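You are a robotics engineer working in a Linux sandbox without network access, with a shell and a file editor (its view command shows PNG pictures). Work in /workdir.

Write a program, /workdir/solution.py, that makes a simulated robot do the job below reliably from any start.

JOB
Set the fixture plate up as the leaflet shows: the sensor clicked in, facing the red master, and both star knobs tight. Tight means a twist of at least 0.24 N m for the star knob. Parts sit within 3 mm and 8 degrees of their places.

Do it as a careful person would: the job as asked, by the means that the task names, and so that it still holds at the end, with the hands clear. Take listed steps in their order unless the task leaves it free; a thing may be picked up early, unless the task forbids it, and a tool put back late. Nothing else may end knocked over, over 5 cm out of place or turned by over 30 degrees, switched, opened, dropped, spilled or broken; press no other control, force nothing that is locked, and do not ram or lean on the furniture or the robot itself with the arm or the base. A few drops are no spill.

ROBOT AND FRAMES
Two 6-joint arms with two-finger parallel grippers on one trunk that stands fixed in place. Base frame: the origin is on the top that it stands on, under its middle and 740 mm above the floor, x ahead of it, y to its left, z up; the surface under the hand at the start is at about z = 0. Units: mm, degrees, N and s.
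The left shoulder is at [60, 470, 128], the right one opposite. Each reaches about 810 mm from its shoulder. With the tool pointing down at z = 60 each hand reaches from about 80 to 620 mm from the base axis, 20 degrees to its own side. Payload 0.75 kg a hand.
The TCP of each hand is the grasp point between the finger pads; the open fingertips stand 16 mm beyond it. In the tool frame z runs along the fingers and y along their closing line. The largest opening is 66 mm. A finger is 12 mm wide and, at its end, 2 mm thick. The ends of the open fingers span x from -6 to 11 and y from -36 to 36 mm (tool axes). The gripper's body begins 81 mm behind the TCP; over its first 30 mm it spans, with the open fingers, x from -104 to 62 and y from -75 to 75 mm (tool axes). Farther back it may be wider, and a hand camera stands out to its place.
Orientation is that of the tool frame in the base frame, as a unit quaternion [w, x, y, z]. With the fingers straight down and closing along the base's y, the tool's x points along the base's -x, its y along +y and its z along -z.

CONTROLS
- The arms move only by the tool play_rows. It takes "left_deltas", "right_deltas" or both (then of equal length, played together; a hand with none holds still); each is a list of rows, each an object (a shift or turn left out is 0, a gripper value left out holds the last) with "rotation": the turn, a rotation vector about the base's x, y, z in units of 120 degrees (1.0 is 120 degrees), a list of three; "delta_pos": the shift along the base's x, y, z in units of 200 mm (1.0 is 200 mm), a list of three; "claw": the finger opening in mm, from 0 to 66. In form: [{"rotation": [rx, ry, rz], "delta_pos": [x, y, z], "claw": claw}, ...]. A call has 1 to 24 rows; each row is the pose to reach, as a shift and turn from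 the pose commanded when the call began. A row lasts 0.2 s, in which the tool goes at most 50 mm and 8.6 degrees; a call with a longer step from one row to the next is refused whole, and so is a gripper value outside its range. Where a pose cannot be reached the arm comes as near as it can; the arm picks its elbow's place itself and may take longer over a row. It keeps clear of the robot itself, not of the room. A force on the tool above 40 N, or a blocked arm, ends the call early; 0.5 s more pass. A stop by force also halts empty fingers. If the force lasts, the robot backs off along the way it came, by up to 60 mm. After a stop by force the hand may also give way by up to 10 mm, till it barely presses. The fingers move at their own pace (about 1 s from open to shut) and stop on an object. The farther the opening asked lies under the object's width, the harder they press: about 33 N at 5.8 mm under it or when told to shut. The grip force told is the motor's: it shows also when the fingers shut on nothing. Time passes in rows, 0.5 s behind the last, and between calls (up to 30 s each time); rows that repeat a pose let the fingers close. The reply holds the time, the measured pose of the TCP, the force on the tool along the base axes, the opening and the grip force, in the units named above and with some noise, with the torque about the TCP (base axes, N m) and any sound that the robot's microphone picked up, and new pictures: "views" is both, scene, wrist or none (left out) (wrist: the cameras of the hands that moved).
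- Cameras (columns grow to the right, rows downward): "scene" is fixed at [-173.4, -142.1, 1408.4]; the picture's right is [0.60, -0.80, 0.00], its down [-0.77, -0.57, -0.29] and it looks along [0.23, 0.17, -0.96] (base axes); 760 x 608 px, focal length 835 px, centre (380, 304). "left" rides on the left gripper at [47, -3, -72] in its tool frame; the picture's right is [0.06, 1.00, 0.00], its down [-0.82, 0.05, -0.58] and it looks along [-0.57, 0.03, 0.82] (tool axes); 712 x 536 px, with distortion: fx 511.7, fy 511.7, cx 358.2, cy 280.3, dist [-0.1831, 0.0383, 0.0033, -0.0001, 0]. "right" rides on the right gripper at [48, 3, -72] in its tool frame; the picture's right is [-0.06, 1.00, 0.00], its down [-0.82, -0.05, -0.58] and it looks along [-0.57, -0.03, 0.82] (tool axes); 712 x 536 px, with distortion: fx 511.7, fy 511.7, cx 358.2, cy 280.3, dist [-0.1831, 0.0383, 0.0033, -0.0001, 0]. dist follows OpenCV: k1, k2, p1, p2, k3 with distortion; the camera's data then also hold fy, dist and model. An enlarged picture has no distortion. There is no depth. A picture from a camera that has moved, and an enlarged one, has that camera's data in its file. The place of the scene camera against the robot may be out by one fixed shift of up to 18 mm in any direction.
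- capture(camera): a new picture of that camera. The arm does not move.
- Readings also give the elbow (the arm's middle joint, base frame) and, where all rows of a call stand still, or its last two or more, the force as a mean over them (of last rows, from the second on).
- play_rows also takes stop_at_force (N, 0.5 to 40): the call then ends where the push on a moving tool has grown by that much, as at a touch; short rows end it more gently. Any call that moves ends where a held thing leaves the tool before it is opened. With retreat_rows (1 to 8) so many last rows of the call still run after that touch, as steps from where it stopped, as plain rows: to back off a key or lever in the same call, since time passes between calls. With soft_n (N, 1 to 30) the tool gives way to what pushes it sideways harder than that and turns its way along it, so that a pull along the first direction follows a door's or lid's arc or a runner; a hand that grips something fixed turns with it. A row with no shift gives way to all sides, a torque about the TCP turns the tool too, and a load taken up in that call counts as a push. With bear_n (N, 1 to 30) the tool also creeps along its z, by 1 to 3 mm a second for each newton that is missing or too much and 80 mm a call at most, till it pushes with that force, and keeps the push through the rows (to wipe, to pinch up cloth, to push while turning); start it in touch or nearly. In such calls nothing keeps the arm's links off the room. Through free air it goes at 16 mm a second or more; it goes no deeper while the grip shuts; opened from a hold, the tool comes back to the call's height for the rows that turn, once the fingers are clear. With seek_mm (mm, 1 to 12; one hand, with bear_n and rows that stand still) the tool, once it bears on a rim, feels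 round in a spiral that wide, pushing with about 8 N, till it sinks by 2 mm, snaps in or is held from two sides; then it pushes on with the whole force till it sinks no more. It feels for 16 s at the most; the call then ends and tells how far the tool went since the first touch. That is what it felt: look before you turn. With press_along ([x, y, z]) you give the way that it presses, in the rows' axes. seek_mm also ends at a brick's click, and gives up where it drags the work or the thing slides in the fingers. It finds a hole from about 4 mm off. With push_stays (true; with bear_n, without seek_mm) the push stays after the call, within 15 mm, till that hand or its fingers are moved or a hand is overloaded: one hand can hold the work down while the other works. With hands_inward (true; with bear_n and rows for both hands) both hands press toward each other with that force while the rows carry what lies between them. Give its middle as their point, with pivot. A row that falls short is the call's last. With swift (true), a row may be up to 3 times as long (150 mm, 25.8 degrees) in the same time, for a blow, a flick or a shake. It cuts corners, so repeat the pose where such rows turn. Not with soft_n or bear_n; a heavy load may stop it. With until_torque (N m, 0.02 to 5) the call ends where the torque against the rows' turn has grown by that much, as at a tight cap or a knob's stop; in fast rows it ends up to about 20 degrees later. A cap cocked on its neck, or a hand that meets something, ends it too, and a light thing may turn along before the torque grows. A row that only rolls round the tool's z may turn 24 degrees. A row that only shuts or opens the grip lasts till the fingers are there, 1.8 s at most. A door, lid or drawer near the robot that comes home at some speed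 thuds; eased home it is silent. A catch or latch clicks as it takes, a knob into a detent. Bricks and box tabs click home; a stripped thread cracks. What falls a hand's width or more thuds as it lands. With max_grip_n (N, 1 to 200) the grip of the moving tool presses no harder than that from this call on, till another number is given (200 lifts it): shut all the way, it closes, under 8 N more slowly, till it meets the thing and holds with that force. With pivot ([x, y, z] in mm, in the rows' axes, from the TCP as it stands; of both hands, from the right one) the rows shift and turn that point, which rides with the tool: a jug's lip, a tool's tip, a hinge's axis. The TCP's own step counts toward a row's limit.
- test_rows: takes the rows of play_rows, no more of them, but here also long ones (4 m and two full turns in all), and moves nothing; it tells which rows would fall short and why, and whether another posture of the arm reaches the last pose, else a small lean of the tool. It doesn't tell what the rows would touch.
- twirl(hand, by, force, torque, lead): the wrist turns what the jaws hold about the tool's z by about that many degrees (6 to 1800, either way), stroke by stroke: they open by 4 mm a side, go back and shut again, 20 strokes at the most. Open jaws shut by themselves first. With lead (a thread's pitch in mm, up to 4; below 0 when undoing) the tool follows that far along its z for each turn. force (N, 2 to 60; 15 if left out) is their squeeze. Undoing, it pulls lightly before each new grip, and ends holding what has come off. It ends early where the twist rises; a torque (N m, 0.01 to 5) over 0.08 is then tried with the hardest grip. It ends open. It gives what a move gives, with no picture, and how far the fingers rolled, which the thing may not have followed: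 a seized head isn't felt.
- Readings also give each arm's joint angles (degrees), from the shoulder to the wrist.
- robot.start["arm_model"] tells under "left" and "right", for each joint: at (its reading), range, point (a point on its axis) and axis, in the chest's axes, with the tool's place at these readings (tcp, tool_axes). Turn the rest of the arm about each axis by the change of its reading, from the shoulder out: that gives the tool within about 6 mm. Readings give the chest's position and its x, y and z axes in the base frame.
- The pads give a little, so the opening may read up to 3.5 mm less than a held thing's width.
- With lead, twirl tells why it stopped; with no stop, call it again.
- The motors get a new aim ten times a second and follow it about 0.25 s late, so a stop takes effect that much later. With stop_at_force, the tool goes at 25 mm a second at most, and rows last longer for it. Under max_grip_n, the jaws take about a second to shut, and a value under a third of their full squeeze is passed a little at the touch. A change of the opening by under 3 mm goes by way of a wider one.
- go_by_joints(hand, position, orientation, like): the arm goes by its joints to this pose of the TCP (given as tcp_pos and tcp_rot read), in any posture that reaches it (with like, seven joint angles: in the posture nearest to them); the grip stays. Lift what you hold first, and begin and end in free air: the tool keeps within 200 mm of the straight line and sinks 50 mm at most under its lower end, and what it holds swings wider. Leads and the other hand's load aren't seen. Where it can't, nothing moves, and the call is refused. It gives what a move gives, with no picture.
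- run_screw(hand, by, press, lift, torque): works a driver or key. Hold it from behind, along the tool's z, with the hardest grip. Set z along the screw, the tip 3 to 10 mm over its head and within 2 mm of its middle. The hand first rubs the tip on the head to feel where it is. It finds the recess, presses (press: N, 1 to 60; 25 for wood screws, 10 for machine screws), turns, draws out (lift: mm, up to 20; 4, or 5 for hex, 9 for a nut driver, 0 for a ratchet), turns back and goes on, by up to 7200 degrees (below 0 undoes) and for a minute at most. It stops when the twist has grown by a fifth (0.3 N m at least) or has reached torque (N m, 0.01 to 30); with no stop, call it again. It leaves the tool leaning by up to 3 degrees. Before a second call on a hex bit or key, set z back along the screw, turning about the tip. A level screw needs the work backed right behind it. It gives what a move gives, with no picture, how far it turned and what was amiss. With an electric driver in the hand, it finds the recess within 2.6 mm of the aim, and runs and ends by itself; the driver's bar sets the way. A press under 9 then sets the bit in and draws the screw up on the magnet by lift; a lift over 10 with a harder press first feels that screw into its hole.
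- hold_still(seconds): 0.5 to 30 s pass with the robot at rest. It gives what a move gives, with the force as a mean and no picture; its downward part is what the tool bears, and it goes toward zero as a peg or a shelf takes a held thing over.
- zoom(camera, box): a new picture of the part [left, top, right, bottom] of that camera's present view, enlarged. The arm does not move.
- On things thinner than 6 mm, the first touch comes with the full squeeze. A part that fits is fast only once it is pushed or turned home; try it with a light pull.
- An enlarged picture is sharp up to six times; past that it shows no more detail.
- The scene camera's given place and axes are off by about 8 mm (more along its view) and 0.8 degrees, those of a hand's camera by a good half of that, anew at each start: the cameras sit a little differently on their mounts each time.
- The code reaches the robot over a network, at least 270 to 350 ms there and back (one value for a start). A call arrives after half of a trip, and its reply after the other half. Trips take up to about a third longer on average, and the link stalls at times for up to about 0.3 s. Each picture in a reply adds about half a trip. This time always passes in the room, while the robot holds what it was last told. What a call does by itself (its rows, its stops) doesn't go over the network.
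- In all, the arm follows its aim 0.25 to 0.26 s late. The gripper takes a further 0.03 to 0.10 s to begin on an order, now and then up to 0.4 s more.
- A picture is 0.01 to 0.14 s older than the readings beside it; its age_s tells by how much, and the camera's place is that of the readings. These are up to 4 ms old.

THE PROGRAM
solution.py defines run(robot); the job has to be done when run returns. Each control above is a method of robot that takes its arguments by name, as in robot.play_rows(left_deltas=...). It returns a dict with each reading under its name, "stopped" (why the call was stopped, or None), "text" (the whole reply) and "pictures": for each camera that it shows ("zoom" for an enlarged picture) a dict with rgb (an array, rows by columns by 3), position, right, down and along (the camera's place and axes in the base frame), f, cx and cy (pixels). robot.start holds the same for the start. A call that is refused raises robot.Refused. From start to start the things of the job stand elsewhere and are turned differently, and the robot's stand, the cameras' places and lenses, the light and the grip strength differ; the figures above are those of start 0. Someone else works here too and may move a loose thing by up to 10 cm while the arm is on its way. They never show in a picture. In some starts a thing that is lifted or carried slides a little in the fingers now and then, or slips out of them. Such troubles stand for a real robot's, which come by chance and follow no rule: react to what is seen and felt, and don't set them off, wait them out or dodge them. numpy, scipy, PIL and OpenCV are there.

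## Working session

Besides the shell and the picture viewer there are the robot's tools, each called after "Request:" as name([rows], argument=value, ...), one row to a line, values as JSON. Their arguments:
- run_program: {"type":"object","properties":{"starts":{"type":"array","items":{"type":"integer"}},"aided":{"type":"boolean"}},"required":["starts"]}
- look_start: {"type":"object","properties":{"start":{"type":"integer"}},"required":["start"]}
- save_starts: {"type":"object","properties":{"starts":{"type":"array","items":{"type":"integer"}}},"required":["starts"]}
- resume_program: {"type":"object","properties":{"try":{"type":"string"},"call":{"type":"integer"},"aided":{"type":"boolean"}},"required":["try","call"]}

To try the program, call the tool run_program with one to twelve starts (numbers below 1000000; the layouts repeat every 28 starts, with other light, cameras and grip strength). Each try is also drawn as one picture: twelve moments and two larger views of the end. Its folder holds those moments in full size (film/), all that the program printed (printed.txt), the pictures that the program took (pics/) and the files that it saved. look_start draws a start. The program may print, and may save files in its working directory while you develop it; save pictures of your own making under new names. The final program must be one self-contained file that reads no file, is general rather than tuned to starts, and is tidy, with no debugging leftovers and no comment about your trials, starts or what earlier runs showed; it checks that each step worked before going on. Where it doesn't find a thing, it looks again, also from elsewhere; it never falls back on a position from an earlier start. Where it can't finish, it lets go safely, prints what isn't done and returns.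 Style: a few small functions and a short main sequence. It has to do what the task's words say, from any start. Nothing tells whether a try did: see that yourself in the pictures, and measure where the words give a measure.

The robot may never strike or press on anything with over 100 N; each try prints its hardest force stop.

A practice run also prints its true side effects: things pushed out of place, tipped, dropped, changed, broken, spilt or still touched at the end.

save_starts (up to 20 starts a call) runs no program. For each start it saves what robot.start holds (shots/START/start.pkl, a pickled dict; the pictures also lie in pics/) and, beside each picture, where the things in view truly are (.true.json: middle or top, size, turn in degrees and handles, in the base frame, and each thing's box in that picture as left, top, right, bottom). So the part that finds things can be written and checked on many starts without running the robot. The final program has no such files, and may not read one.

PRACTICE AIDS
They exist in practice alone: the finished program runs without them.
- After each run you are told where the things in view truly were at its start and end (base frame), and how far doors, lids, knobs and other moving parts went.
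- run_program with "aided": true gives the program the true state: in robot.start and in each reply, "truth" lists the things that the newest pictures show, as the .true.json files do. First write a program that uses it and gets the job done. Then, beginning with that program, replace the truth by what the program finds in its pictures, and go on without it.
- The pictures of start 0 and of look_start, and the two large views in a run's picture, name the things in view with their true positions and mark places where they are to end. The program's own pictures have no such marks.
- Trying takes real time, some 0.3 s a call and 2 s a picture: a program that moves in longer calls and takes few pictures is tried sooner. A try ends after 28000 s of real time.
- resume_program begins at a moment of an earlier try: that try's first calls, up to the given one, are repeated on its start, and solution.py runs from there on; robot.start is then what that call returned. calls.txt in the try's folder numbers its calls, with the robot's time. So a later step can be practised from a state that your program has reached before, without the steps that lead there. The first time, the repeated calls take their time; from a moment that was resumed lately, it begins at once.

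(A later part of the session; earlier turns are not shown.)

```bash
cd /workdir; cat src/h_calibrate.py src/i_survey.py src/j_colours.py src/k_search.py
```

```text
# ---------------------------------------------------------------- calibration on the plate

LANDMARKS = np.vstack([BUSHINGS, oblong(-64, 78, -120, 120), [(0, 72, STUD_HEIGHT), (0, -72, STUD_HEIGHT)]])


def dark_spots(view):
    """The middles of dark, round spots on a light ground."""
    grey = cv2.cvtColor(view.rgb, cv2.COLOR_RGB2GRAY)
    ground = cv2.morphologyEx(grey, cv2.MORPH_CLOSE, np.ones((55, 55)))
    mask = ((grey < 0.5 * ground) & (ground > 60)).astype(np.uint8)
    spots = []
    for contour in cv2.findContours(mask, cv2.RETR_LIST, cv2.CHAIN_APPROX_NONE)[0]:
        if 20 < len(contour) < 220:
            middle, (short, long), _ = cv2.fitEllipse(contour)
            size = long * norm(view.at_height(middle, PLATE_TOP) - view.pose[:3, 3]) / view.f
            if (9 < size < 17 and short > 0.5 * long
                    and abs(cv2.contourArea(contour) / (np.pi * short * long / 4) - 1) < 0.08):
                spots.append(middle)
    return np.array(spots).reshape(-1, 2)


def match_bushings(view, spots):
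    """The best way to lay the pattern of bushings on the spots, as pairs of plate points and pixels."""
    seen, pattern = view.at_height(spots, PLATE_TOP) @ [1, 1j, 0], BUSHINGS @ [1, 1j, 0]
    best = (4.0, None)
    for (i, j), (k, m) in itertools.product(itertools.permutations(range(len(seen)), 2),
                                            itertools.combinations(range(len(pattern)), 2)):
        scale = (pattern[k] - pattern[m]) / (seen[i] - seen[j] + 1e-9)
        if abs(abs(scale) - 1) < 0.2:
            misses = np.abs((pattern[k] + scale * (seen - seen[i]))[:, None] - pattern)
            hit = misses.min(0) < 7
            merit = (1 - misses.min(0)[hit] / 14).sum()
            if merit > best[0]:
                best = (merit, (BUSHINGS[hit], spots[misses.argmin(0)[hit]], -np.angle(scale, deg=True)))
    return best[1]


def find_plate(view):
    """The plate's pose as this view has it, or None."""
    match = match_bushings(view, dark_spots(view))
    if not match:
        return None
    points, pixels, angle = match
    start = shift(*view.at_height(pixels, PLATE_TOP).mean(0)) @ turn("z", angle) @ shift(*-points.mean(0))
    change = least_squares(lambda x: np.r_[(view.project(apply(moved(start, x[:3], x[3:]), points)) - pixels).ravel(),
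                                           x / 10], np.zeros(6), loss="soft_l1").x
    start = moved(start, change[:3], change[3:])
    fit = max((fit_edges(PLATE, start @ turn("z", half), [view], [3, 3, 5, 2, 2, 1], (4, 3, 2, 1.5, 1.5))
               for half in (0, 180)), key=lambda fit: fit.score)
    return fit.pose if fit.score > 0.4 else None


class Calibration:
    """Finds the arms' errors and the plate's pose from pictures of the plate."""

    def __init__(self, room):
        self.room, self.sightings, self.guess = room, [], None

    def add(self, view):
        plate = find_plate(view)
        if plate is None:
            return False
        points = apply(plate, LANDMARKS)
        local = apply(inverse(view.pose), points)
        self.sightings.append((view.arm, view.joints, local[:, :2] / local[:, 2:], view.shows(view.project(points))))
        if self.guess is None:
            self.guess = np.r_[plate[:2, 3], heading(plate), NO_ERRORS, NO_ERRORS]
        self.solve()
        return True

    def misses(self, x):
        plate, errors = shift(x[0], x[1], PLATE_TOP) @ turn("z", x[2]), np.split(x[3:], 2)
        out = [error / ERROR_SPREAD for error in errors]
        for arm, error in zip(self.room.arms, errors):
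            own = [sighting[1:] for sighting in self.sightings if sighting[0] is arm]
            if own:
                joints, seen, shown = map(np.array, zip(*own))
                local = apply(inverse(arm.camera(joints, error)) @ plate, LANDMARKS)
                out.append(1000 * (local[..., :2] / local[..., 2:] - seen)[shown].ravel())
        return np.concatenate(out)

    def solve(self):
        result = least_squares(self.misses, self.guess, loss="soft_l1", f_scale=1.5, max_nfev=40)
        self.guess = x = result.x
        self.room.plate = shift(x[0], x[1], PLATE_TOP) @ turn("z", x[2])
        for arm, error in zip(self.room.arms, np.split(x[3:], 2)):
            arm.errors = error

    def count(self, arm):
        return sum(sighting[0] is arm for sighting in self.sightings)


def spread_out(arm, tools, count):
    """So many of the poses, with joint angles as unlike as can be."""
    joints = arm.joints_for(tools) / [15, 20, 30, 20, 20, 80]
    chosen = [norm(joints - joints.mean(0)).argmax()]
    while len(chosen) < count:
        chosen.append(norm(joints[:, None] - joints[chosen]).min(1).argmax())
    return tools[chosen]


def calibrate(room):
    """Looks for the plate, and then at it from all sides with each hand. Gives the pictures taken."""
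    calibration, views = Calibration(room), []

    def look(arm, tool):
        views.append(room.look_from(arm, tool))
        calibration.add(views[-1])

    for arm in room.arms:
        room.park(arm)
    for arm in room.arms:
        for across in (0, 130, -130, 60, -60, 260, -260):
            if not calibration.count(arm):
                target = room.plate[:3, 3] if room.plate is not None else [300, across, PLATE_TOP]
                tools = room.viewpoints(arm, [target], (300, 380))
                if len(tools):
                    look(arm, next(travel_order(arm, tools)))
        for _ in range(3):
            if 0 < calibration.count(arm) < 10:
                tools = room.viewpoints(arm, apply(room.plate, BUSHINGS / 4), (200, 320), 2500, 50)
                for tool in travel_order(arm, spread_out(arm, tools, 12 - calibration.count(arm))):
                    look(arm, tool)
        if calibration.count(arm) < 8:
            raise Trouble(f"the {arm.hand} camera did not see the plate often enough")
    return [place_view(view) for view in views]


# ---------------------------------------------------------------- looking over the table

def table_cells(room):
    """Points all over the part of the table that the arms can reach."""
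    cells = np.mgrid[-40:620:30, -630:631:30, 10:11].reshape(3, -1).T.astype(float)
    keep = np.min([norm(cells - arm.shoulder) for arm in room.arms], 0) < 640
    for shape, at in room.robot_parts:
        keep &= np.min([solid.distance(apply(inverse(at), cells)) for solid in shape.solids], 0) > 0
    return cells[keep]


def coverage(room, view, cameras, cells):
    """Which cells each of these camera poses would show well, judging by a view from the same camera."""
    local = apply(inverse(cameras), cells)
    pixels = view.centre + view.f * local[..., :2] / np.maximum(local[..., 2:], 1)
    way = cameras[:, None, :3, 3] - cells
    good = (norm(way) < 480) & (unit(way)[..., 2] > 0.68)
    for margin in ((30, 0), (-30, 0), (0, 30), (0, -30)):
        good &= view.shows(pixels + margin)
    for row, camera in zip(good, cameras):
        for shape, at in room.robot_parts:
            if row.any():
                row[row] = ~shape.hides(apply(inverse(at), cells[row]), apply(inverse(at), camera[:3, 3]))
    return good


def survey(room, views, cells, looks):
    """Takes more pictures until each cell shows in so many of the views."""
    shown = sum(coverage(room, view, view.pose[None], cells)[0] for view in views)
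    wanted = np.maximum(np.full(len(cells), looks) - shown, 0)
    arms = sorted(room.arms, key=lambda arm: arm is not room.working)
    options = []
    for arm in arms:
        tools = room.viewpoints(arm, cells, (300, 420), 2000, 35)
        options += zip(itertools.repeat(arm), tools, coverage(room, arm.open_view, tools @ arm.mount, cells))
    chosen = []
    while options and len(chosen) < 30:
        arm, tool, shown = options.pop(int(np.argmax([option[2] @ wanted ** 2 for option in options])))
        if shown @ wanted ** 2 < 8:
            break
        chosen.append((arm, tool))
        wanted = np.maximum(wanted - shown, 0)
    return [room.look_from(arm, tool) for arm in arms
            for tool in travel_order(arm, [tool for owner, tool in chosen if owner is arm] or np.zeros((0, 4, 4)))]


# ---------------------------------------------------------------- colours

COLOURS = ("unknown", "wood", "brass", "orange", "red", "green", "blue", "dark", "light")


def chroma(rgb):
    """Red and blue against green, as logarithms."""
    logs = np.log(rgb + np.float32(8))
    return logs[..., ::2] - logs[..., 1:2]


def wood_chroma(views, cells):
    """The table's colour as these views have it."""
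    samples = []
    for view in views:
        pixels = view.project(cells)
        samples.append(chroma(pick(view.rgb, pixels[view.shows(pixels)])))
    return np.median(np.vstack(samples), 0)


def colour_map(view):
    """For each pixel, its colour as an index into COLOURS."""
    rgb = cv2.GaussianBlur(view.rgb, (3, 3), 0.7)
    red, blue = np.moveaxis(chroma(rgb) - view.arm.wood, -1, 0)
    wood = (np.hypot(red, blue) < 0.08) & (view.blind == 0)
    level = np.median(rgb[..., 1][wood]) if wood.mean() > 0.02 else 130
    grey = blue - red > 0.23
    tests = {"unknown": view.blind > 0,
             "green": (red < -0.45) & (blue < 0.3),
             "blue": blue > 0.5,
             "red": (red > 0.17) & (blue > 0.03),
             "orange": (red > 0.24) & (red > -0.5 * blue),
             "brass": (blue < -0.15) | (blue < 0.03) & (red + blue < -0.17),
             "dark": grey & (rgb[..., 1] < 0.7 * level) | (rgb[..., 1] < 0.25 * level),
             "light": grey}
    return np.select(list(tests.values()), [COLOURS.index(name) for name in tests], 1).astype(np.uint8)


# ---------------------------------------------------------------- finding things

CLEAR, FAIR, DOUBTFUL = 0.56, 0.47, 0.35  # merits of a fit


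def grid(low, high, z, step):
    """A level grid of points; rows go along y and columns along x."""
    x, y = np.meshgrid(np.arange(low[0], high[0] + step / 2, step), np.arange(low[1], high[1] + step / 2, step))
    return np.stack([x, y, np.full_like(x, z)], -1)


def cast(shape, where, eye, z, step):
    """The shadow that the shape casts from eye onto the level z: a mask, and the grid index of its corner."""
    shadows = []
    for solid in shape.solids:
        rays = apply(where, solid.corners) - eye
        shadows.append((eye[:2] + rays[:, :2] * (z - eye[2]) / rays[:, 2:]) / step)
    low = np.floor(np.vstack(shadows).min(0)).astype(int)
    mask = np.zeros((np.ceil(np.vstack(shadows).max(0)).astype(int) - low + 1)[::-1], np.float32)
    for shadow in shadows:
        cv2.fillConvexPoly(mask, cv2.convexHull(((shadow - low) * 8).round().astype(np.int32)), 1, shift=3)
    return mask, low


class Search:
    """Looks for things in some views. What is known already is left out of them."""

    def __init__(self, views, known):
        self.views, self.known = views, []
        self.maps = [view.colours.copy() for view in views]
        for shape, at in known:
            self.leave_out(shape, at)

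    def leave_out(self, shape, at):
        self.known.append((shape, at))
        for view, colours in zip(self.views, self.maps):
            colours[cv2.dilate(view.outline(shape, at), np.ones((7, 7))) > 0] = 0

    def see_through_plate(self, plate):
        """Counts the plate's top as background, like the table, and leaves out its base."""
        for view, colours in zip(self.views, self.maps):
            top = view.outline(PLATE_FACE, plate) > 0
            colours[top & (colours == COLOURS.index("light"))] = COLOURS.index("wood")
            colours[~top & (view.outline(PLATE, plate) > 0) & (colours >= COLOURS.index("blue"))] = 0

    def colours_at(self, points):
        return np.array([pick(colours, view.project(points)) for view, colours in zip(self.views, self.maps)])

    def spots(self, kind, low, high, floor):
        """Places where most views have the kind's main colour; those that stand out most come first."""
        colour, shares = COLOURS.index(kind.colours.split()[0]), []
        heights = floor + np.array([8, 20, 44] if kind is POST else [8, 20])
        for z in heights:
            points = grid(low, high, z, 3.0)
            seen = self.colours_at(points)
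            shares.append((seen == colour).sum(0) / ((seen > 0).sum(0) + 0.3))
        share = np.max(shares, 0)
        share = cv2.GaussianBlur(share, (0, 0), 1.2) - 0.7 * cv2.GaussianBlur(share, (0, 0), kind.shape.radius / 2)
        while share.max() > 0.22:
            at = np.unravel_index(share.argmax(), share.shape)
            spot = np.r_[points[at][:2], heights[np.array(shares)[:, at[0], at[1]].argmax()]]
            share[norm(points - points[at]) < 16] = 0
            if (self.colours_at(spot + ring(3, sides=6)) == colour).any():
                yield spot

    def best_views(self, spot, count=5):
        """The indices of the nearest views that show the spot and what lies round it."""
        shown = (self.colours_at(spot + ring(12, sides=8)) > 0).mean(1)
        order = np.argsort([norm(view.pose[:3, 3] - spot) / (0.2 + share) for view, share in zip(self.views, shown)])
        return [i for i in order if shown[i] > 0.3 and unit(self.views[i].pose[:3, 3] - spot)[2] > 0.4][:count]

    def guesses(self, kind, spot, chosen, floor):
        """Poses round the spot in which the kind's outline covers the most of its colours, the best first."""
        step = 1.5 if kind.shape.radius < 50 else 3.0
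        reach, half = int(0.8 * kind.shape.radius / step), int((2 * kind.shape.radius + 90) / step)
        corner = np.round(spot[:2] / step).astype(int) - half
        points = grid(corner * step, (corner + 2 * half) * step, floor + 12, step)
        main, *others = kind.colours.split()
        worth = np.float32([1 if name == main else 0.3 if name in others else -1 for name in COLOURS])
        worth[:2] = 0, -0.15 if kind is POST else -1
        maps = [worth[pick(self.maps[i], self.views[i].project(points))] for i in chosen]
        out = []
        for rest in kind.rests:
            for yaw in np.arange(0, 360 / (kind.turns if abs(rest[2, 2]) > 0.99 else 1), 7.5 if step > 2 else 15):
                where, total = shift(*(corner + half) * step, floor) @ turn("z", yaw) @ rest, 0
                for i, image in zip(chosen, maps):
                    mask, low = cast(kind.shape, where, self.views[i].pose[:3, 3], floor + 12, step)
                    size = np.array(mask.shape[::-1])
                    window = cv2.getRectSubPix(image, size + 2 * reach, low - corner + (size - 1) / 2)
                    total += cv2.matchTemplate(window, mask, cv2.TM_CCORR)
                _, merit, _, at = cv2.minMaxLoc(total)
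                out.append((merit * step ** 2 / len(maps), shift(*(np.array(at) - reach) * step) @ where))
        return sorted(out, key=lambda guess: -guess[0])

    def merit(self, kind, fit):
        """A fit's score, with a little more if its outline accounts for all that stands out round it."""
        own, counts = [COLOURS.index(name) for name in kind.colours.split()], np.array([0, 30])
        for i in self.best_views(apply(fit.pose, kind.shape.middle)):
            outline = self.views[i].outline(kind.shape, fit.pose)
            inside, about = (self.maps[i][cv2.dilate(outline, np.ones((size, size))) > 0] for size in (5, 25))
            counts += np.isin(inside, own).sum(), (about > 1).sum()
        return fit.score + 0.3 * (counts[0] / counts[1] - 0.85)

    def find(self, kind, spot, floor):
        """The kind's best fit round the spot, or None."""
        chosen = self.best_views(spot)
        guesses = self.guesses(kind, spot, chosen[:3], floor) if chosen else []
        views, starts = [self.views[i] for i in chosen], []
        near = [(shape, at) for shape, at in self.known if norm(apply(at, shape.middle) - spot) < shape.radius + 120]
        for merit, where in guesses:
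            if merit > max(30, 0.7 * guesses[0][0]) and all(mismatch(kind, where, other)[1] > 35 for other in starts):
                starts.append(where)

        def best_fit(poses, spread):
            return max((fit_edges(kind.shape, where, views, spread, (8, 6, 4, 3, 2, 1.5), blockers=near, slack=0.5)
                        for where in poses), key=lambda fit: likeness(kind, fit, views))

        if not starts:
            return None
        resting = best_fit(starts[:6], [3, 3, 1.5, 1, 1, 10])
        resting = best_fit([resting.pose, *look_alikes(kind, resting.pose)], [3, 3, 0.5, 0.5, 0.5, 10])
        if not 0.17 < resting.score < 0.7:
            return resting
        leaning = best_fit([moved(resting.pose, 3 * UP, spin) for spin in (0 * X, *ring(14, sides=4))],
                           [4, 4, 4, 12, 12, 10])
        leaning = best_fit([leaning.pose, *look_alikes(kind, leaning.pose)], [4, 4, 4, 12, 12, 10])
        return leaning if leaning.score > resting.score + 0.06 else resting


def look_alikes(kind, where):
    """Poses that a first fit may have been taken in by: the twin, and for a long thing, shifts along it."""
    slides = [shift(way * kind.shape.radius / 8) for way in (1, -1) if kind in (RACK, STRAP)]
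    return [where @ change for change in slides + [kind.twin] if change is not None]


def likeness(kind, fit, views):
    """A fit's score, with a little more for standing upright and for the right colour at the kind's plain points."""
    votes = []
    for view in views if kind.plain else ():
        points = np.array(kind.plain, float)
        points = points[~kind.shape.hides(points, apply(inverse(fit.pose), view.pose[:3, 3]))]
        colours = pick(view.colours, view.project(apply(fit.pose, points)))
        votes += [1 if colour == COLOURS.index(kind.colours.split()[0]) else -1 for colour in colours if colour]
    return fit.score + 0.04 * (lean(fit.pose) < 20) + 0.15 * sum(votes) / (len(votes) + 1)


def mismatch(kind, where, other):
    """How far two poses of a part are apart, in mm and degrees, allowing for its symmetry."""
    traces = np.trace((where @ kind.symmetries)[:, :3, :3] @ other[:3, :3].T, axis1=1, axis2=2)
    return (norm(apply(where, kind.shape.middle) - apply(other, kind.shape.middle)),
            np.degrees(np.arccos(np.clip((traces.max() - 1) / 2, -1, 1))))


def find_leaflet(search):
    """The stand's pose, from the line where it meets the wood."""
    points = grid((380, -620), (640, 620), 0, 2.0)
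    seen = search.colours_at(points)
    solid = np.float32(np.clip(((seen > 1).sum(0) - 4 * (seen == 1).sum(0)) / ((seen > 0).sum(0) + 0.3), -1, 1))
    pattern, best = np.full((230, 40), -1, np.float32), (0, None)
    pattern[10:-10, 15:] = 1
    for yaw in np.arange(-20, 20.1, 1):
        spin = cv2.getRotationMatrix2D((65, 310), yaw, 1)
        match = cv2.matchTemplate(cv2.warpAffine(solid, spin, solid.shape[::-1]), pattern, cv2.TM_CCORR)
        _, merit, _, at = cv2.minMaxLoc(match)
        if merit > best[0]:
            at = cv2.invertAffineTransform(spin) @ [at[0] + 14.5, at[1] + 114.5, 1]
            best = merit, shift(*(points[0, 0, :2] + 2 * at)) @ turn("z", yaw)
    return best[1] if best[0] > 0.4 * pattern.size else None


def is_vacant(room, point):
    """Whether a part can have its middle here: not inside the plate or the robot, nor where another has its own."""
    depth = -min(slab.distance(apply(inverse(room.plate), point)) for slab in PLATE.solids[:2])
    space = min(solid.distance(apply(inverse(at), point)) for shape, at in room.robot_parts for solid in shape.solids)
    return depth < 3 and space > 3 and all(part.pose is None or norm(part.middle - point) > 12 for part in room.parts)


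def adopt(room, search, kind, fit, least):
    """Takes a fit for the place of a missing part, if it has at least that merit."""
    part = next((part for part in room.missing() if part.kind is kind), None)
    if part and is_vacant(room, apply(fit.pose, kind.shape.middle)) and search.merit(kind, fit) > least:
        part.pose, part.lost_at = kind.settled(fit.pose), None
        search.leave_out(kind.shape, part.pose)


def find_parts(room, search, low, high, floor, least):
    """Looks between two corners for the parts whose place is not known. Clear fits go before doubtful ones."""
    fits = []
    for kind in KINDS_BY_CLARITY:
        spots = itertools.islice(search.spots(kind, low, high, floor), 25)
        while any(part.kind is kind for part in room.missing()):
            fit = next(filter(None, (search.find(kind, spot, floor) for spot in spots)), None)
            if not fit:
                break
            adopt(room, search, kind, fit, CLEAR)
            fits.append((kind, fit))
    for kind, fit in sorted(fits, key=lambda found: -search.merit(*found)) if room.missing() else ():
        adopt(room, search, kind, fit, least)


def settlings(kind, where):
    """Poses that a part may have in a place that it was put in: deeper or less deep, and a knob turned."""
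    return [raised(where, height) @ turn("z", yaw) for height in (0, 5, -5)
            for yaw in (range(0, 60, 15) if kind is KNOB else [0])]


def find_where_lost(room, views):
    """Looks whether missing parts are after all where they were last known to be."""
    for part in room.missing():
        if part.lost_at is not None:
            fit = max((fit_edges(part.kind.shape, start, views, [2, 2, 3, 2, 2, 6], slack=0.5,
                                 blockers=room.near(start)) for start in settlings(part.kind, part.lost_at)),
                      key=lambda fit: fit.score)
            if fit.score > 0.45:
                part.pose, part.lost_at = part.kind.settled(fit.pose), None


def identify(room, views, cells, least):
    """Looks in the views for the missing parts: where they were, on the table, and then on the plate."""
    find_where_lost(room, views)
    find_parts(room, Search(views, room.obstacles()), cells.min(0)[:2] - 15, cells.max(0)[:2] + 15, 0, least)
    if room.missing():
        search = Search(views, [(shape, at) for shape, at in room.obstacles() if shape is not PLATE])
        search.see_through_plate(room.plate)
        corners = apply(room.plate, PLATE.corners)[:, :2]
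        for floor in (PLATE_TOP, PLATE_TOP + 12, PLATE_TOP + 32):
            find_parts(room, search, corners.min(0), corners.max(0), floor, least)


def find_missing(room):
    """Looks for the missing parts from new viewpoints: round their last places first, then all over the table."""
    table, views = table_cells(room), []
    for reach, looks, least in ((130, 2, CLEAR), (130, 4, FAIR), (np.inf, 2, FAIR), (np.inf, 4, DOUBTFUL)):
        near = np.full(len(table), reach == np.inf)
        for part in room.missing():
            if part.lost_at is not None:
                near |= norm(table[:, :2] - part.lost_at[:2, 3]) < reach
        if room.missing() and near.any():
            views += survey(room, views, table[near], looks)
            if views:
                identify(room, views, table[near], least)


def get_bearings(room):
    """Calibrates the arms on the plate, and finds the leaflet and all parts."""
    views, cells = calibrate(room), table_cells(room)
    views += survey(room, views, cells, 2)
    for arm in room.arms:
        arm.wood = wood_chroma([view for view in views if view.arm is arm], cells)
    leaflet = find_leaflet(Search(views, room.robot_parts + [(PLATE, room.plate)]))
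    room.fixed = [(PLATE, room.plate)] + ([] if leaflet is None else [(LEAFLET, leaflet)])
    identify(room, views, cells, FAIR)
    if room.missing():
        identify(room, views + survey(room, views, cells, 4), cells, DOUBTFUL)
```

```bash
cd /workdir; cat src/m_plan.py src/m_zclose.py
```

```text
# ---------------------------------------------------------------- planning moves

STAND_OFF = 55  # how far short of its grip the hand stops to look
SPARE = 9  # how much wider than a part the fingers open beside it
STOP_COST = 6  # for putting a part down to grip it anew
SIDE_LEANS = shift(z=12) @ turn("x", [0, 8, -8, 15, -15]) @ shift(z=-12)  # of the tool, about its fingertips


@dataclass
class Move:
    """An arm takes a part from start to end, with its tool at hold in the part's frame.

    The tool comes to the part at way_in; from a lean to one side, the fingers turn the part as they shut."""
    cost: float
    arm: Arm
    part: Part
    start: np.ndarray
    end: np.ndarray
    hold: np.ndarray
    way_in: np.ndarray
    width: float
    final: bool


@functools.lru_cache(maxsize=None)
def holds(kind):
    """The tool's possible poses in the part's frame, the part's width between the fingers, and a cost for each."""
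    rows, pad = [], 0 if kind is KNOB else PAD_MIDDLE
    for (middle, closing, width, cost), side in itertools.product(kind.grips, (1, -1) if kind.turns % 2 else (1,)):
        across = side * np.array(closing)
        along = X if abs(across[2]) > 0.5 else -Z
        frame = shift(*middle)
        frame[:3, :3] = np.array([np.cross(across, along), across, along]).T
        rows += [(frame @ turn("y", angle) @ shift(-pad, 0, -depth), width, cost + (depth / 9) ** 2)
                 for angle in np.arange(0, 360, 7.5) for depth in (2, 5, 8, 11, 13)]
    poses, widths, costs = map(np.array, zip(*rows))
    clear = gap(GRIPPER_BODY, poses, kind.shape, np.eye(4), 6) > 5
    for width in set(widths):
        own = widths == width
        clear[own] &= gap(fingers(width + 6), poses[own], kind.shape, np.eye(4), 1) > 0.8
    return poses[clear], widths[clear], costs[clear]


def posture_costs(arm, tools):
    """How awkward each of these poses is for the arm and its camera; infinite where it cannot work there."""
    room = np.min([joint_room(arm.rough_joints(poses)) + extra for poses, extra in (
        (tools, 0), (tools @ shift(z=-STAND_OFF), 2), (raised(tools, 40), 2))], 0)
    forearm = tools[:, :2, 3] - WRIST_TO_TCP * tools[:, :2, 2] - arm.shoulder[:2]
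    share = np.clip(forearm @ -arm.shoulder[:2] / norm(forearm) ** 2, 0, 1)
    from_trunk = norm(arm.shoulder[:2] + share[:, None] * forearm)
    slant = 180 - lean(tools @ arm.mount)
    costs = ((180 - lean(tools)) / 25) ** 2 + (np.maximum(slant - 35, 0) / 25) ** 2 + np.maximum(14 - room, 0) / 4
    return np.where((room > 3) & (from_trunk > 85), costs, np.inf)


def tip_heights(tools, openings):
    """How far the lowest corner of the fingertips is over the table."""
    tips = fingers(0).corners[fingers(0).corners[:, 2] > 0]
    return (tools[:, 2, :3] @ tips.T).min(1) + tools[:, 2, 3] - openings / 2 * np.abs(tools[:, 2, 1])


def failure_costs(room, tools):
    """What it adds to a pose of the hand that things have gone wrong at poses like it."""
    costs = np.zeros(len(tools))
    for failed in room.failures:
        alike = np.einsum("tij,ij->t", tools[:, :3, :3], failed[:3, :3]) > 1 + 2 * np.cos(np.radians(30))
        costs += 1.5 * (alike & (norm(tools[:, :3, 3] - failed[:3, 3]) < 90))
    return costs


def grip_costs(room, kind, wheres):
    """For each arm, pose of the part and hold: how hard it is to have the hand there, if nothing is in the way."""
    poses, _, hold_costs = holds(kind)
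    up = np.einsum("wi,hij->whj", wheres[:, 2], poses)
    where, hold = np.nonzero((up[..., 2] < -0.6) & (np.abs(up[..., 1]) < 0.3))
    tools = wheres[where] @ poses[hold]
    over_table = tip_heights(tools, 36)
    common = np.where(over_table > 0.5, np.maximum(3 - over_table, 0), np.inf) + 30 * np.abs(tools[:, 2, 1])
    common += failure_costs(room, tools)
    costs = np.full((len(room.arms), *up.shape[:2]), np.inf)
    costs[:, where, hold] = [common + hold_costs[hold] / 2 + posture_costs(arm, tools) for arm in room.arms]
    return costs


def crowding_costs(room, part, tools, widths):
    """What the things round these poses of the hand add to their costs. A hand that lifts needs room to stray."""
    space, lifted = np.zeros((2, len(tools)))
    for width in set(widths):
        own = tools[widths == width]
        space[widths == width] = np.min([room.hand_space(own @ shift(z=-back), width + spare, [part], 4)
                                         for back, spare in ((0, 0), (0, SPARE), (STAND_OFF, SPARE))], 0)
        lifted[widths == width] = room.hand_space(own @ shift(z=-9), width + SPARE, [part], 9)
    return np.where(space > 0.3, (4 - space) ** 2 / 3 + (9 - lifted) ** 2 / 20, np.inf)


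def lean_costs(room, part, tools, widths):
    """The crowding costs of these grips on a part, for each lean to the side. A lean is a last resort."""
    costs = np.full((len(SIDE_LEANS), len(tools)), np.inf)
    costs[0] = crowding_costs(room, part, tools, widths)
    for i, side_lean in enumerate(SIDE_LEANS[1:], 1):
        leaning = tools @ side_lean
        tried = (costs[0] > 3) & (tip_heights(leaning, widths + SPARE) > 0.5)
        costs[i, tried] = crowding_costs(room, part, leaning[tried], widths[tried]) + 2 + lean(side_lean) / 8
    return costs


def is_barred(room, arm, tool, width):
    """Whether a pose of the hand is too near to the robot's own body."""
    if min(gap(shape, tool[None], *other, 60)[0] for shape in (GRIPPER_BODY, fingers(width))
           for other in room.robot_parts) >= 60:
        return False
    room.make_way(arm)
    return not arm.may_go_to(tool @ shift(z=2), width + SPARE)


def free_spots(room, part):
    """Clear places on the table where the part can be put down: two for both arms, and one near each."""
    cells = grid((70, -330), (470, 330), 0, 10).reshape(-1, 3)
    space = np.full(len(cells), 100.0)
    for shape, at in room.obstacles([part]):
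        for solid, z in itertools.product(shape.solids, (3, 18, 40)):
            space = np.minimum(space, solid.distance(apply(inverse(at), cells + z * UP)))
    space -= part.kind.shape.radius
    reach = np.array([norm(cells[:, :2] - arm.shoulder[:2]) for arm in room.arms])
    spots = []
    for distance in (reach.max(0), reach.max(0), *np.abs(reach - 380) + 380):
        merit = np.where(space > 8, np.minimum(space, 35) - 0.25 * np.maximum(distance - 450, 0), -np.inf)
        if np.isfinite(merit.max()):
            spots.append(cells[merit.argmax()])
            space[norm(cells - spots[-1]) < 60] = 0
    return spots


def rests_at(kind, spots):
    return [shift(*spot) @ turn("z", yaw) @ rest for spot in spots for rest in kind.rests
            for yaw in np.arange(0, 360 / (kind.turns if abs(rest[2, 2]) > 0.99 else 1), 22.5)]


def cheapest(costs, at_ends, between):
    """The cost of getting from each pose to an end, with three stops at most. costs is by arm, pose and hold."""
    to_go = at_ends
    for _ in range(3):
        onward = (costs + (costs + to_go[:, None]).min(1, keepdims=True)).min((0, 2))
        to_go = np.where(between, onward + STOP_COST, at_ends)
    return to_go[:, None]


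def plan_move(room, parts, goals, stops=()):
    """The first move on the best way that brings one of these like parts to one of the goals, or None.

    The hand's room is checked only for those grips that lie on the best ways so far."""
    kind, (poses, widths, _) = parts[0].kind, holds(parts[0].kind)
    wheres = np.array([*(part.pose for part in parts), *goals, *stops])[:, None] @ kind.symmetries
    role = np.repeat(["start", "goal", "stop"], [len(parts), len(goals), len(stops)])
    table = grip_costs(room, kind, wheres.reshape(-1, 4, 4)).reshape(2, *wheres.shape[:2], -1)
    if kind is KNOB:  # it is screwed on from straight above, held by its flats
        table[:, role == "goal"] += np.where((poses[:, 2, 2] < -0.999) & (widths == widths[0]), 0, np.inf)
    unchecked = np.ones(table.shape[1:], bool)
    is_ruled_out = functools.lru_cache(None)(lambda grip: is_barred(
        room, room.arms[grip[0]], wheres[grip[1:3]] @ poses[grip[3]], widths[grip[3]]))
    while True:
        costs = table.min(2)
        so_far, to_go = (cheapest(costs, np.where(role == end, 0, np.inf), role == "stop") for end in ("start", "goal"))
        onward, hither = ((costs + way).min(1, keepdims=True) for way in (to_go, so_far))
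        rest = np.minimum(so_far + onward, to_go + hither)
        through = np.where(unchecked, (table + rest[:, :, None]).min(0), np.inf)
        total = costs[:, :len(parts), None] + (costs + to_go)[:, None]
        if not np.isfinite(total.min()):
            return None
        if through.min() > total.min() + 1e-6:
            hand, start, end, hold = np.unravel_index(total.argmin(), total.shape)
            grips = [(hand, start, hold), (hand, end, hold)]
            if role[end] == "stop":
                next_hand, next_hold = divmod((costs[:, end] + onward[:, 0]).argmin(), len(poses))
                grips.append((next_hand, end, next_hold))
            grips = [(a, w, table[a, w, :, h].argmin(), h) for a, w, h in grips]
            barred = next(filter(is_ruled_out, grips), None)
            if not barred:
                begin, finish = (wheres[grip[1:3]] for grip in grips[:2])
                way_in = SIDE_LEANS[lean_costs(room, parts[start], begin @ poses[[hold]], widths[[hold]]).argmin()]
                return Move(total.min(), room.arms[hand], parts[start], begin, finish, poses[hold],
                            poses[hold] @ way_in, widths[hold], role[end] == "goal")
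            table[barred] = np.inf
            continue
        best = np.argpartition(through.ravel(), 60)[:60]
        where, symmetry, hold = np.unravel_index(best[unchecked.ravel()[best]], unchecked.shape)
        owners = np.where(where < len(parts), where, -1)
        for owner in set(owners):
            w, s, h = (index[owners == owner] for index in (where, symmetry, hold))
            grips = wheres[w, s] @ poses[h], widths[h]
            table[:, w, s, h] += (lean_costs(room, parts[owner], *grips).min(0) if owner >= 0 else
                                  crowding_costs(room, parts[0] if len(parts) == 1 else None, *grips))
        unchecked[where, symmetry, hold] = False


def plan_drag(room, part):
    """A move that drags a part toward open table with the shut fingertips on its top, or None."""
    shape, shares = part.kind.shape, np.linspace(0.2, 1, 5)
    way = max(room.random.permutation(ring(40)),
              key=lambda way: room.space(shape, shift(*np.outer(way, shares)) @ part.pose, [part], 50).sum())
    top = shift(*apply(part.pose, part.kind.grips[0][0])[:2], apply(part.pose, shape.corners)[:, 2].max() + 4)
    leans = (turn("x", [0, 15, -15])[:, None] @ turn("y", [0, 20, -20])).reshape(-1, 1, 4, 4)
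    tools = (top @ turn("z", np.arange(0, 360, 15)) @ leans @ TOOL_DOWN @ shift(-PAD_MIDDLE, 0, -16)).reshape(-1, 4, 4)
    costs = sum([posture_costs(arm, at) for arm in room.arms] + crowding_costs(room, part, at, np.full(len(at), 4))
                for at in (tools, shift(*way) @ tools)) + failure_costs(room, tools)
    for hand, i in zip(*np.unravel_index(costs.argsort(None)[:40], costs.shape)):
        if np.isfinite(costs[hand, i]) and not is_barred(room, room.arms[hand], tools[i], 4):
            hold = inverse(part.pose) @ tools[i]
            return Move(costs[hand, i], room.arms[hand], part, part.pose, moved(part.pose, way), hold, hold, 0, False)
    return None


def cheapest_move(moves):
    return min(filter(None, moves), key=lambda move: move.cost, default=None)


def best_move(room, parts, goals):
    """The best move that brings one of the parts to one of the goals, or to a stop on the way; else None."""
    moves = [plan_move(room, parts, goals)]
    if not moves[0] or moves[0].cost > STOP_COST + 3:
        moves += [plan_move(room, [part], goals, rests_at(part.kind, free_spots(room, part))) for part in parts]
    return cheapest_move(moves)


# ---------------------------------------------------------------- measuring from close by

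CLOSE_UP = (20, 12, 8, 5, 3, 2, 2)  # pixels within which edges are sought, round by round
SURE = 0.37  # the score from which a fit is believed


def fit_close(shape, start, strays, view, spread, **options):
    """Fits a shape in a close view, and from the stray poses as well unless that is clearly right."""
    fits = [fit_edges(shape, start, [view], spread, CLOSE_UP, **options)]
    if fits[0].score < 0.6:
        fits += [fit_edges(shape, stray, [view], spread, CLOSE_UP[1:], **options) for stray in strays]
    return max(fits, key=lambda fit: fit.score - min(norm(np.array(difference(fit.pose, start))).sum() / 130, 0.13))


def sight(room, move):
    """Measures the part that is to be taken. It has to lie about as the move was planned for."""
    part, kind, view = move.part, move.part.kind, move.arm.look()
    spread = [3, 3, 3, 6, 6, 6] if kind.rest_like(part.pose) is None else [3, 3, 1, 1, 1, 4]
    near = room.near(part.pose, [part])
    fit = fit_close(kind.shape, part.pose, [moved(part.pose, by) for by in ring(6, sides=6)], view, spread,
                    blockers=near)
    for where in look_alikes(kind, fit.pose):
        other = fit_edges(kind.shape, where, [view], spread, CLOSE_UP, blockers=near)
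        if likeness(kind, other, [view]) > likeness(kind, fit, [view]) + 0.03:
            fit = other
    if fit.score < SURE:
        part.lose()
        raise Trouble(f"the {kind.name} is not seen where it was")
    part.pose = fit.pose
    if np.greater(mismatch(kind, fit.pose, move.start), (9, 10)).any():
        part.pose = kind.settled(fit.pose)
        raise Trouble(f"the {kind.name} lies otherwise than it seemed")


def measure_load(arm, view):
    """Measures how the part sits between the fingers; it may have slid there, or swung about their tips."""
    load, tool = arm.load, arm.tool
    slides = [shift(x, y, 0.7 * x) for x, y in itertools.product((-1.2, 0, 1.2), (-1, 0, 1))]
    slides += [shift(x, 0, z) for x, z in itertools.product((-4, 0, 4), (0, 4, 8))]
    swings = [shift(z=z) @ turn("y", swing) @ shift(z=-z) for z in (4, 8, 12, 16) for swing in range(-55, 60, 10)]
    fit = fit_close(load.part.kind.shape, tool @ load.in_hand, tool @ np.array(slides + swings) @ load.in_hand, view,
                    [2, 0.5, 1.5, 0.7, 3, 0.7], axes=tool[:3, :3])
    if fit.score < SURE - 0.07:
        raise Trouble(f"the {load.part.kind.name} does not sit in the fingers as it was taken")
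    load.in_hand = inverse(tool) @ fit.pose


@functools.lru_cache(maxsize=2)
def assembly(seated):
    """The plate with these parts on it, as one shape."""
    solids = [Solid(apply(part.seat, solid.corners)) for part in seated for solid in part.kind.shape.solids]
    marks = [apply(part.seat, mark) for part in seated for mark in part.kind.shape.marks]
    return Shape(PLATE.solids + solids, PLATE.marks + marks, step=3)


def plate_in(room, view):
    """The plate's pose as this close view has it, which makes up for what is left of the arm's errors."""
    seated, arm = tuple(part for part in room.parts if part.seat is not None), view.arm
    hiding = [(shape, at) for shape, at in room.near(room.plate, seated) if shape is not PLATE]
    if arm.load:
        hiding.append((arm.load.part.kind.shape, arm.tool @ arm.load.in_hand))
    fit = fit_close(assembly(seated), room.plate, [moved(room.plate, by) for by in ring(4, sides=4)], view,
                    [1.5, 1.5, 0.7, 0.2, 0.2, 0.3], blockers=hiding)
    return fit.pose if fit.score > 0.3 else room.plate


def is_in_place(kind, where, place):
    if kind is KNOB:
        place = place @ turn("z", heading(where) - heading(place))
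    return np.less(mismatch(kind, where, place), (2.8, 6)).all()


def is_on_stud(knob, place):
    return norm(knob.pose[:2, 3] - place[:2, 3]) < 3 and lean(knob.pose) < 8 and knob.pose[2, 3] > place[2, 3] - 3


def check_seated(room, move):
    """Looks whether the part that was let go sits in its seat."""
    part, kind, view = move.part, move.part.kind, move.arm.look()
    place = plate_in(room, view) @ inverse(room.plate) @ move.end
    fit = fit_close(kind.shape, place, settlings(kind, raised(place, 5)), view, [1.5, 1.5, 3, 2, 2, 2],
                    blockers=room.near(move.end, [part]))
    if fit.score < SURE or not is_in_place(kind, fit.pose, place):
        part.lose()
        raise Trouble(f"the {kind.name} is not seen in its seat")


def check_step(room):
    """Looks over the plate. A part that no longer shows in its seat counts as missing."""
    views = survey(room, [], apply(room.plate, grid((-60, -110), (70, 110), 15, 20).reshape(-1, 3)), 2)
    for part in room.parts:
        if part.seat is not None and not part.fast and views:
            fit = fit_edges(part.kind.shape, part.pose, views, [1, 1, 1, 1, 1, 1], (4, 3, 2, 1.5),
                            blockers=room.near(part.pose, [part]), slack=1.0)
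            if fit.samples > 80 and fit.score < 0.25:
                part.lose()
                assembly.cache_clear()
                raise Trouble(f"a {part.kind.name} is no longer seen in its seat")
```

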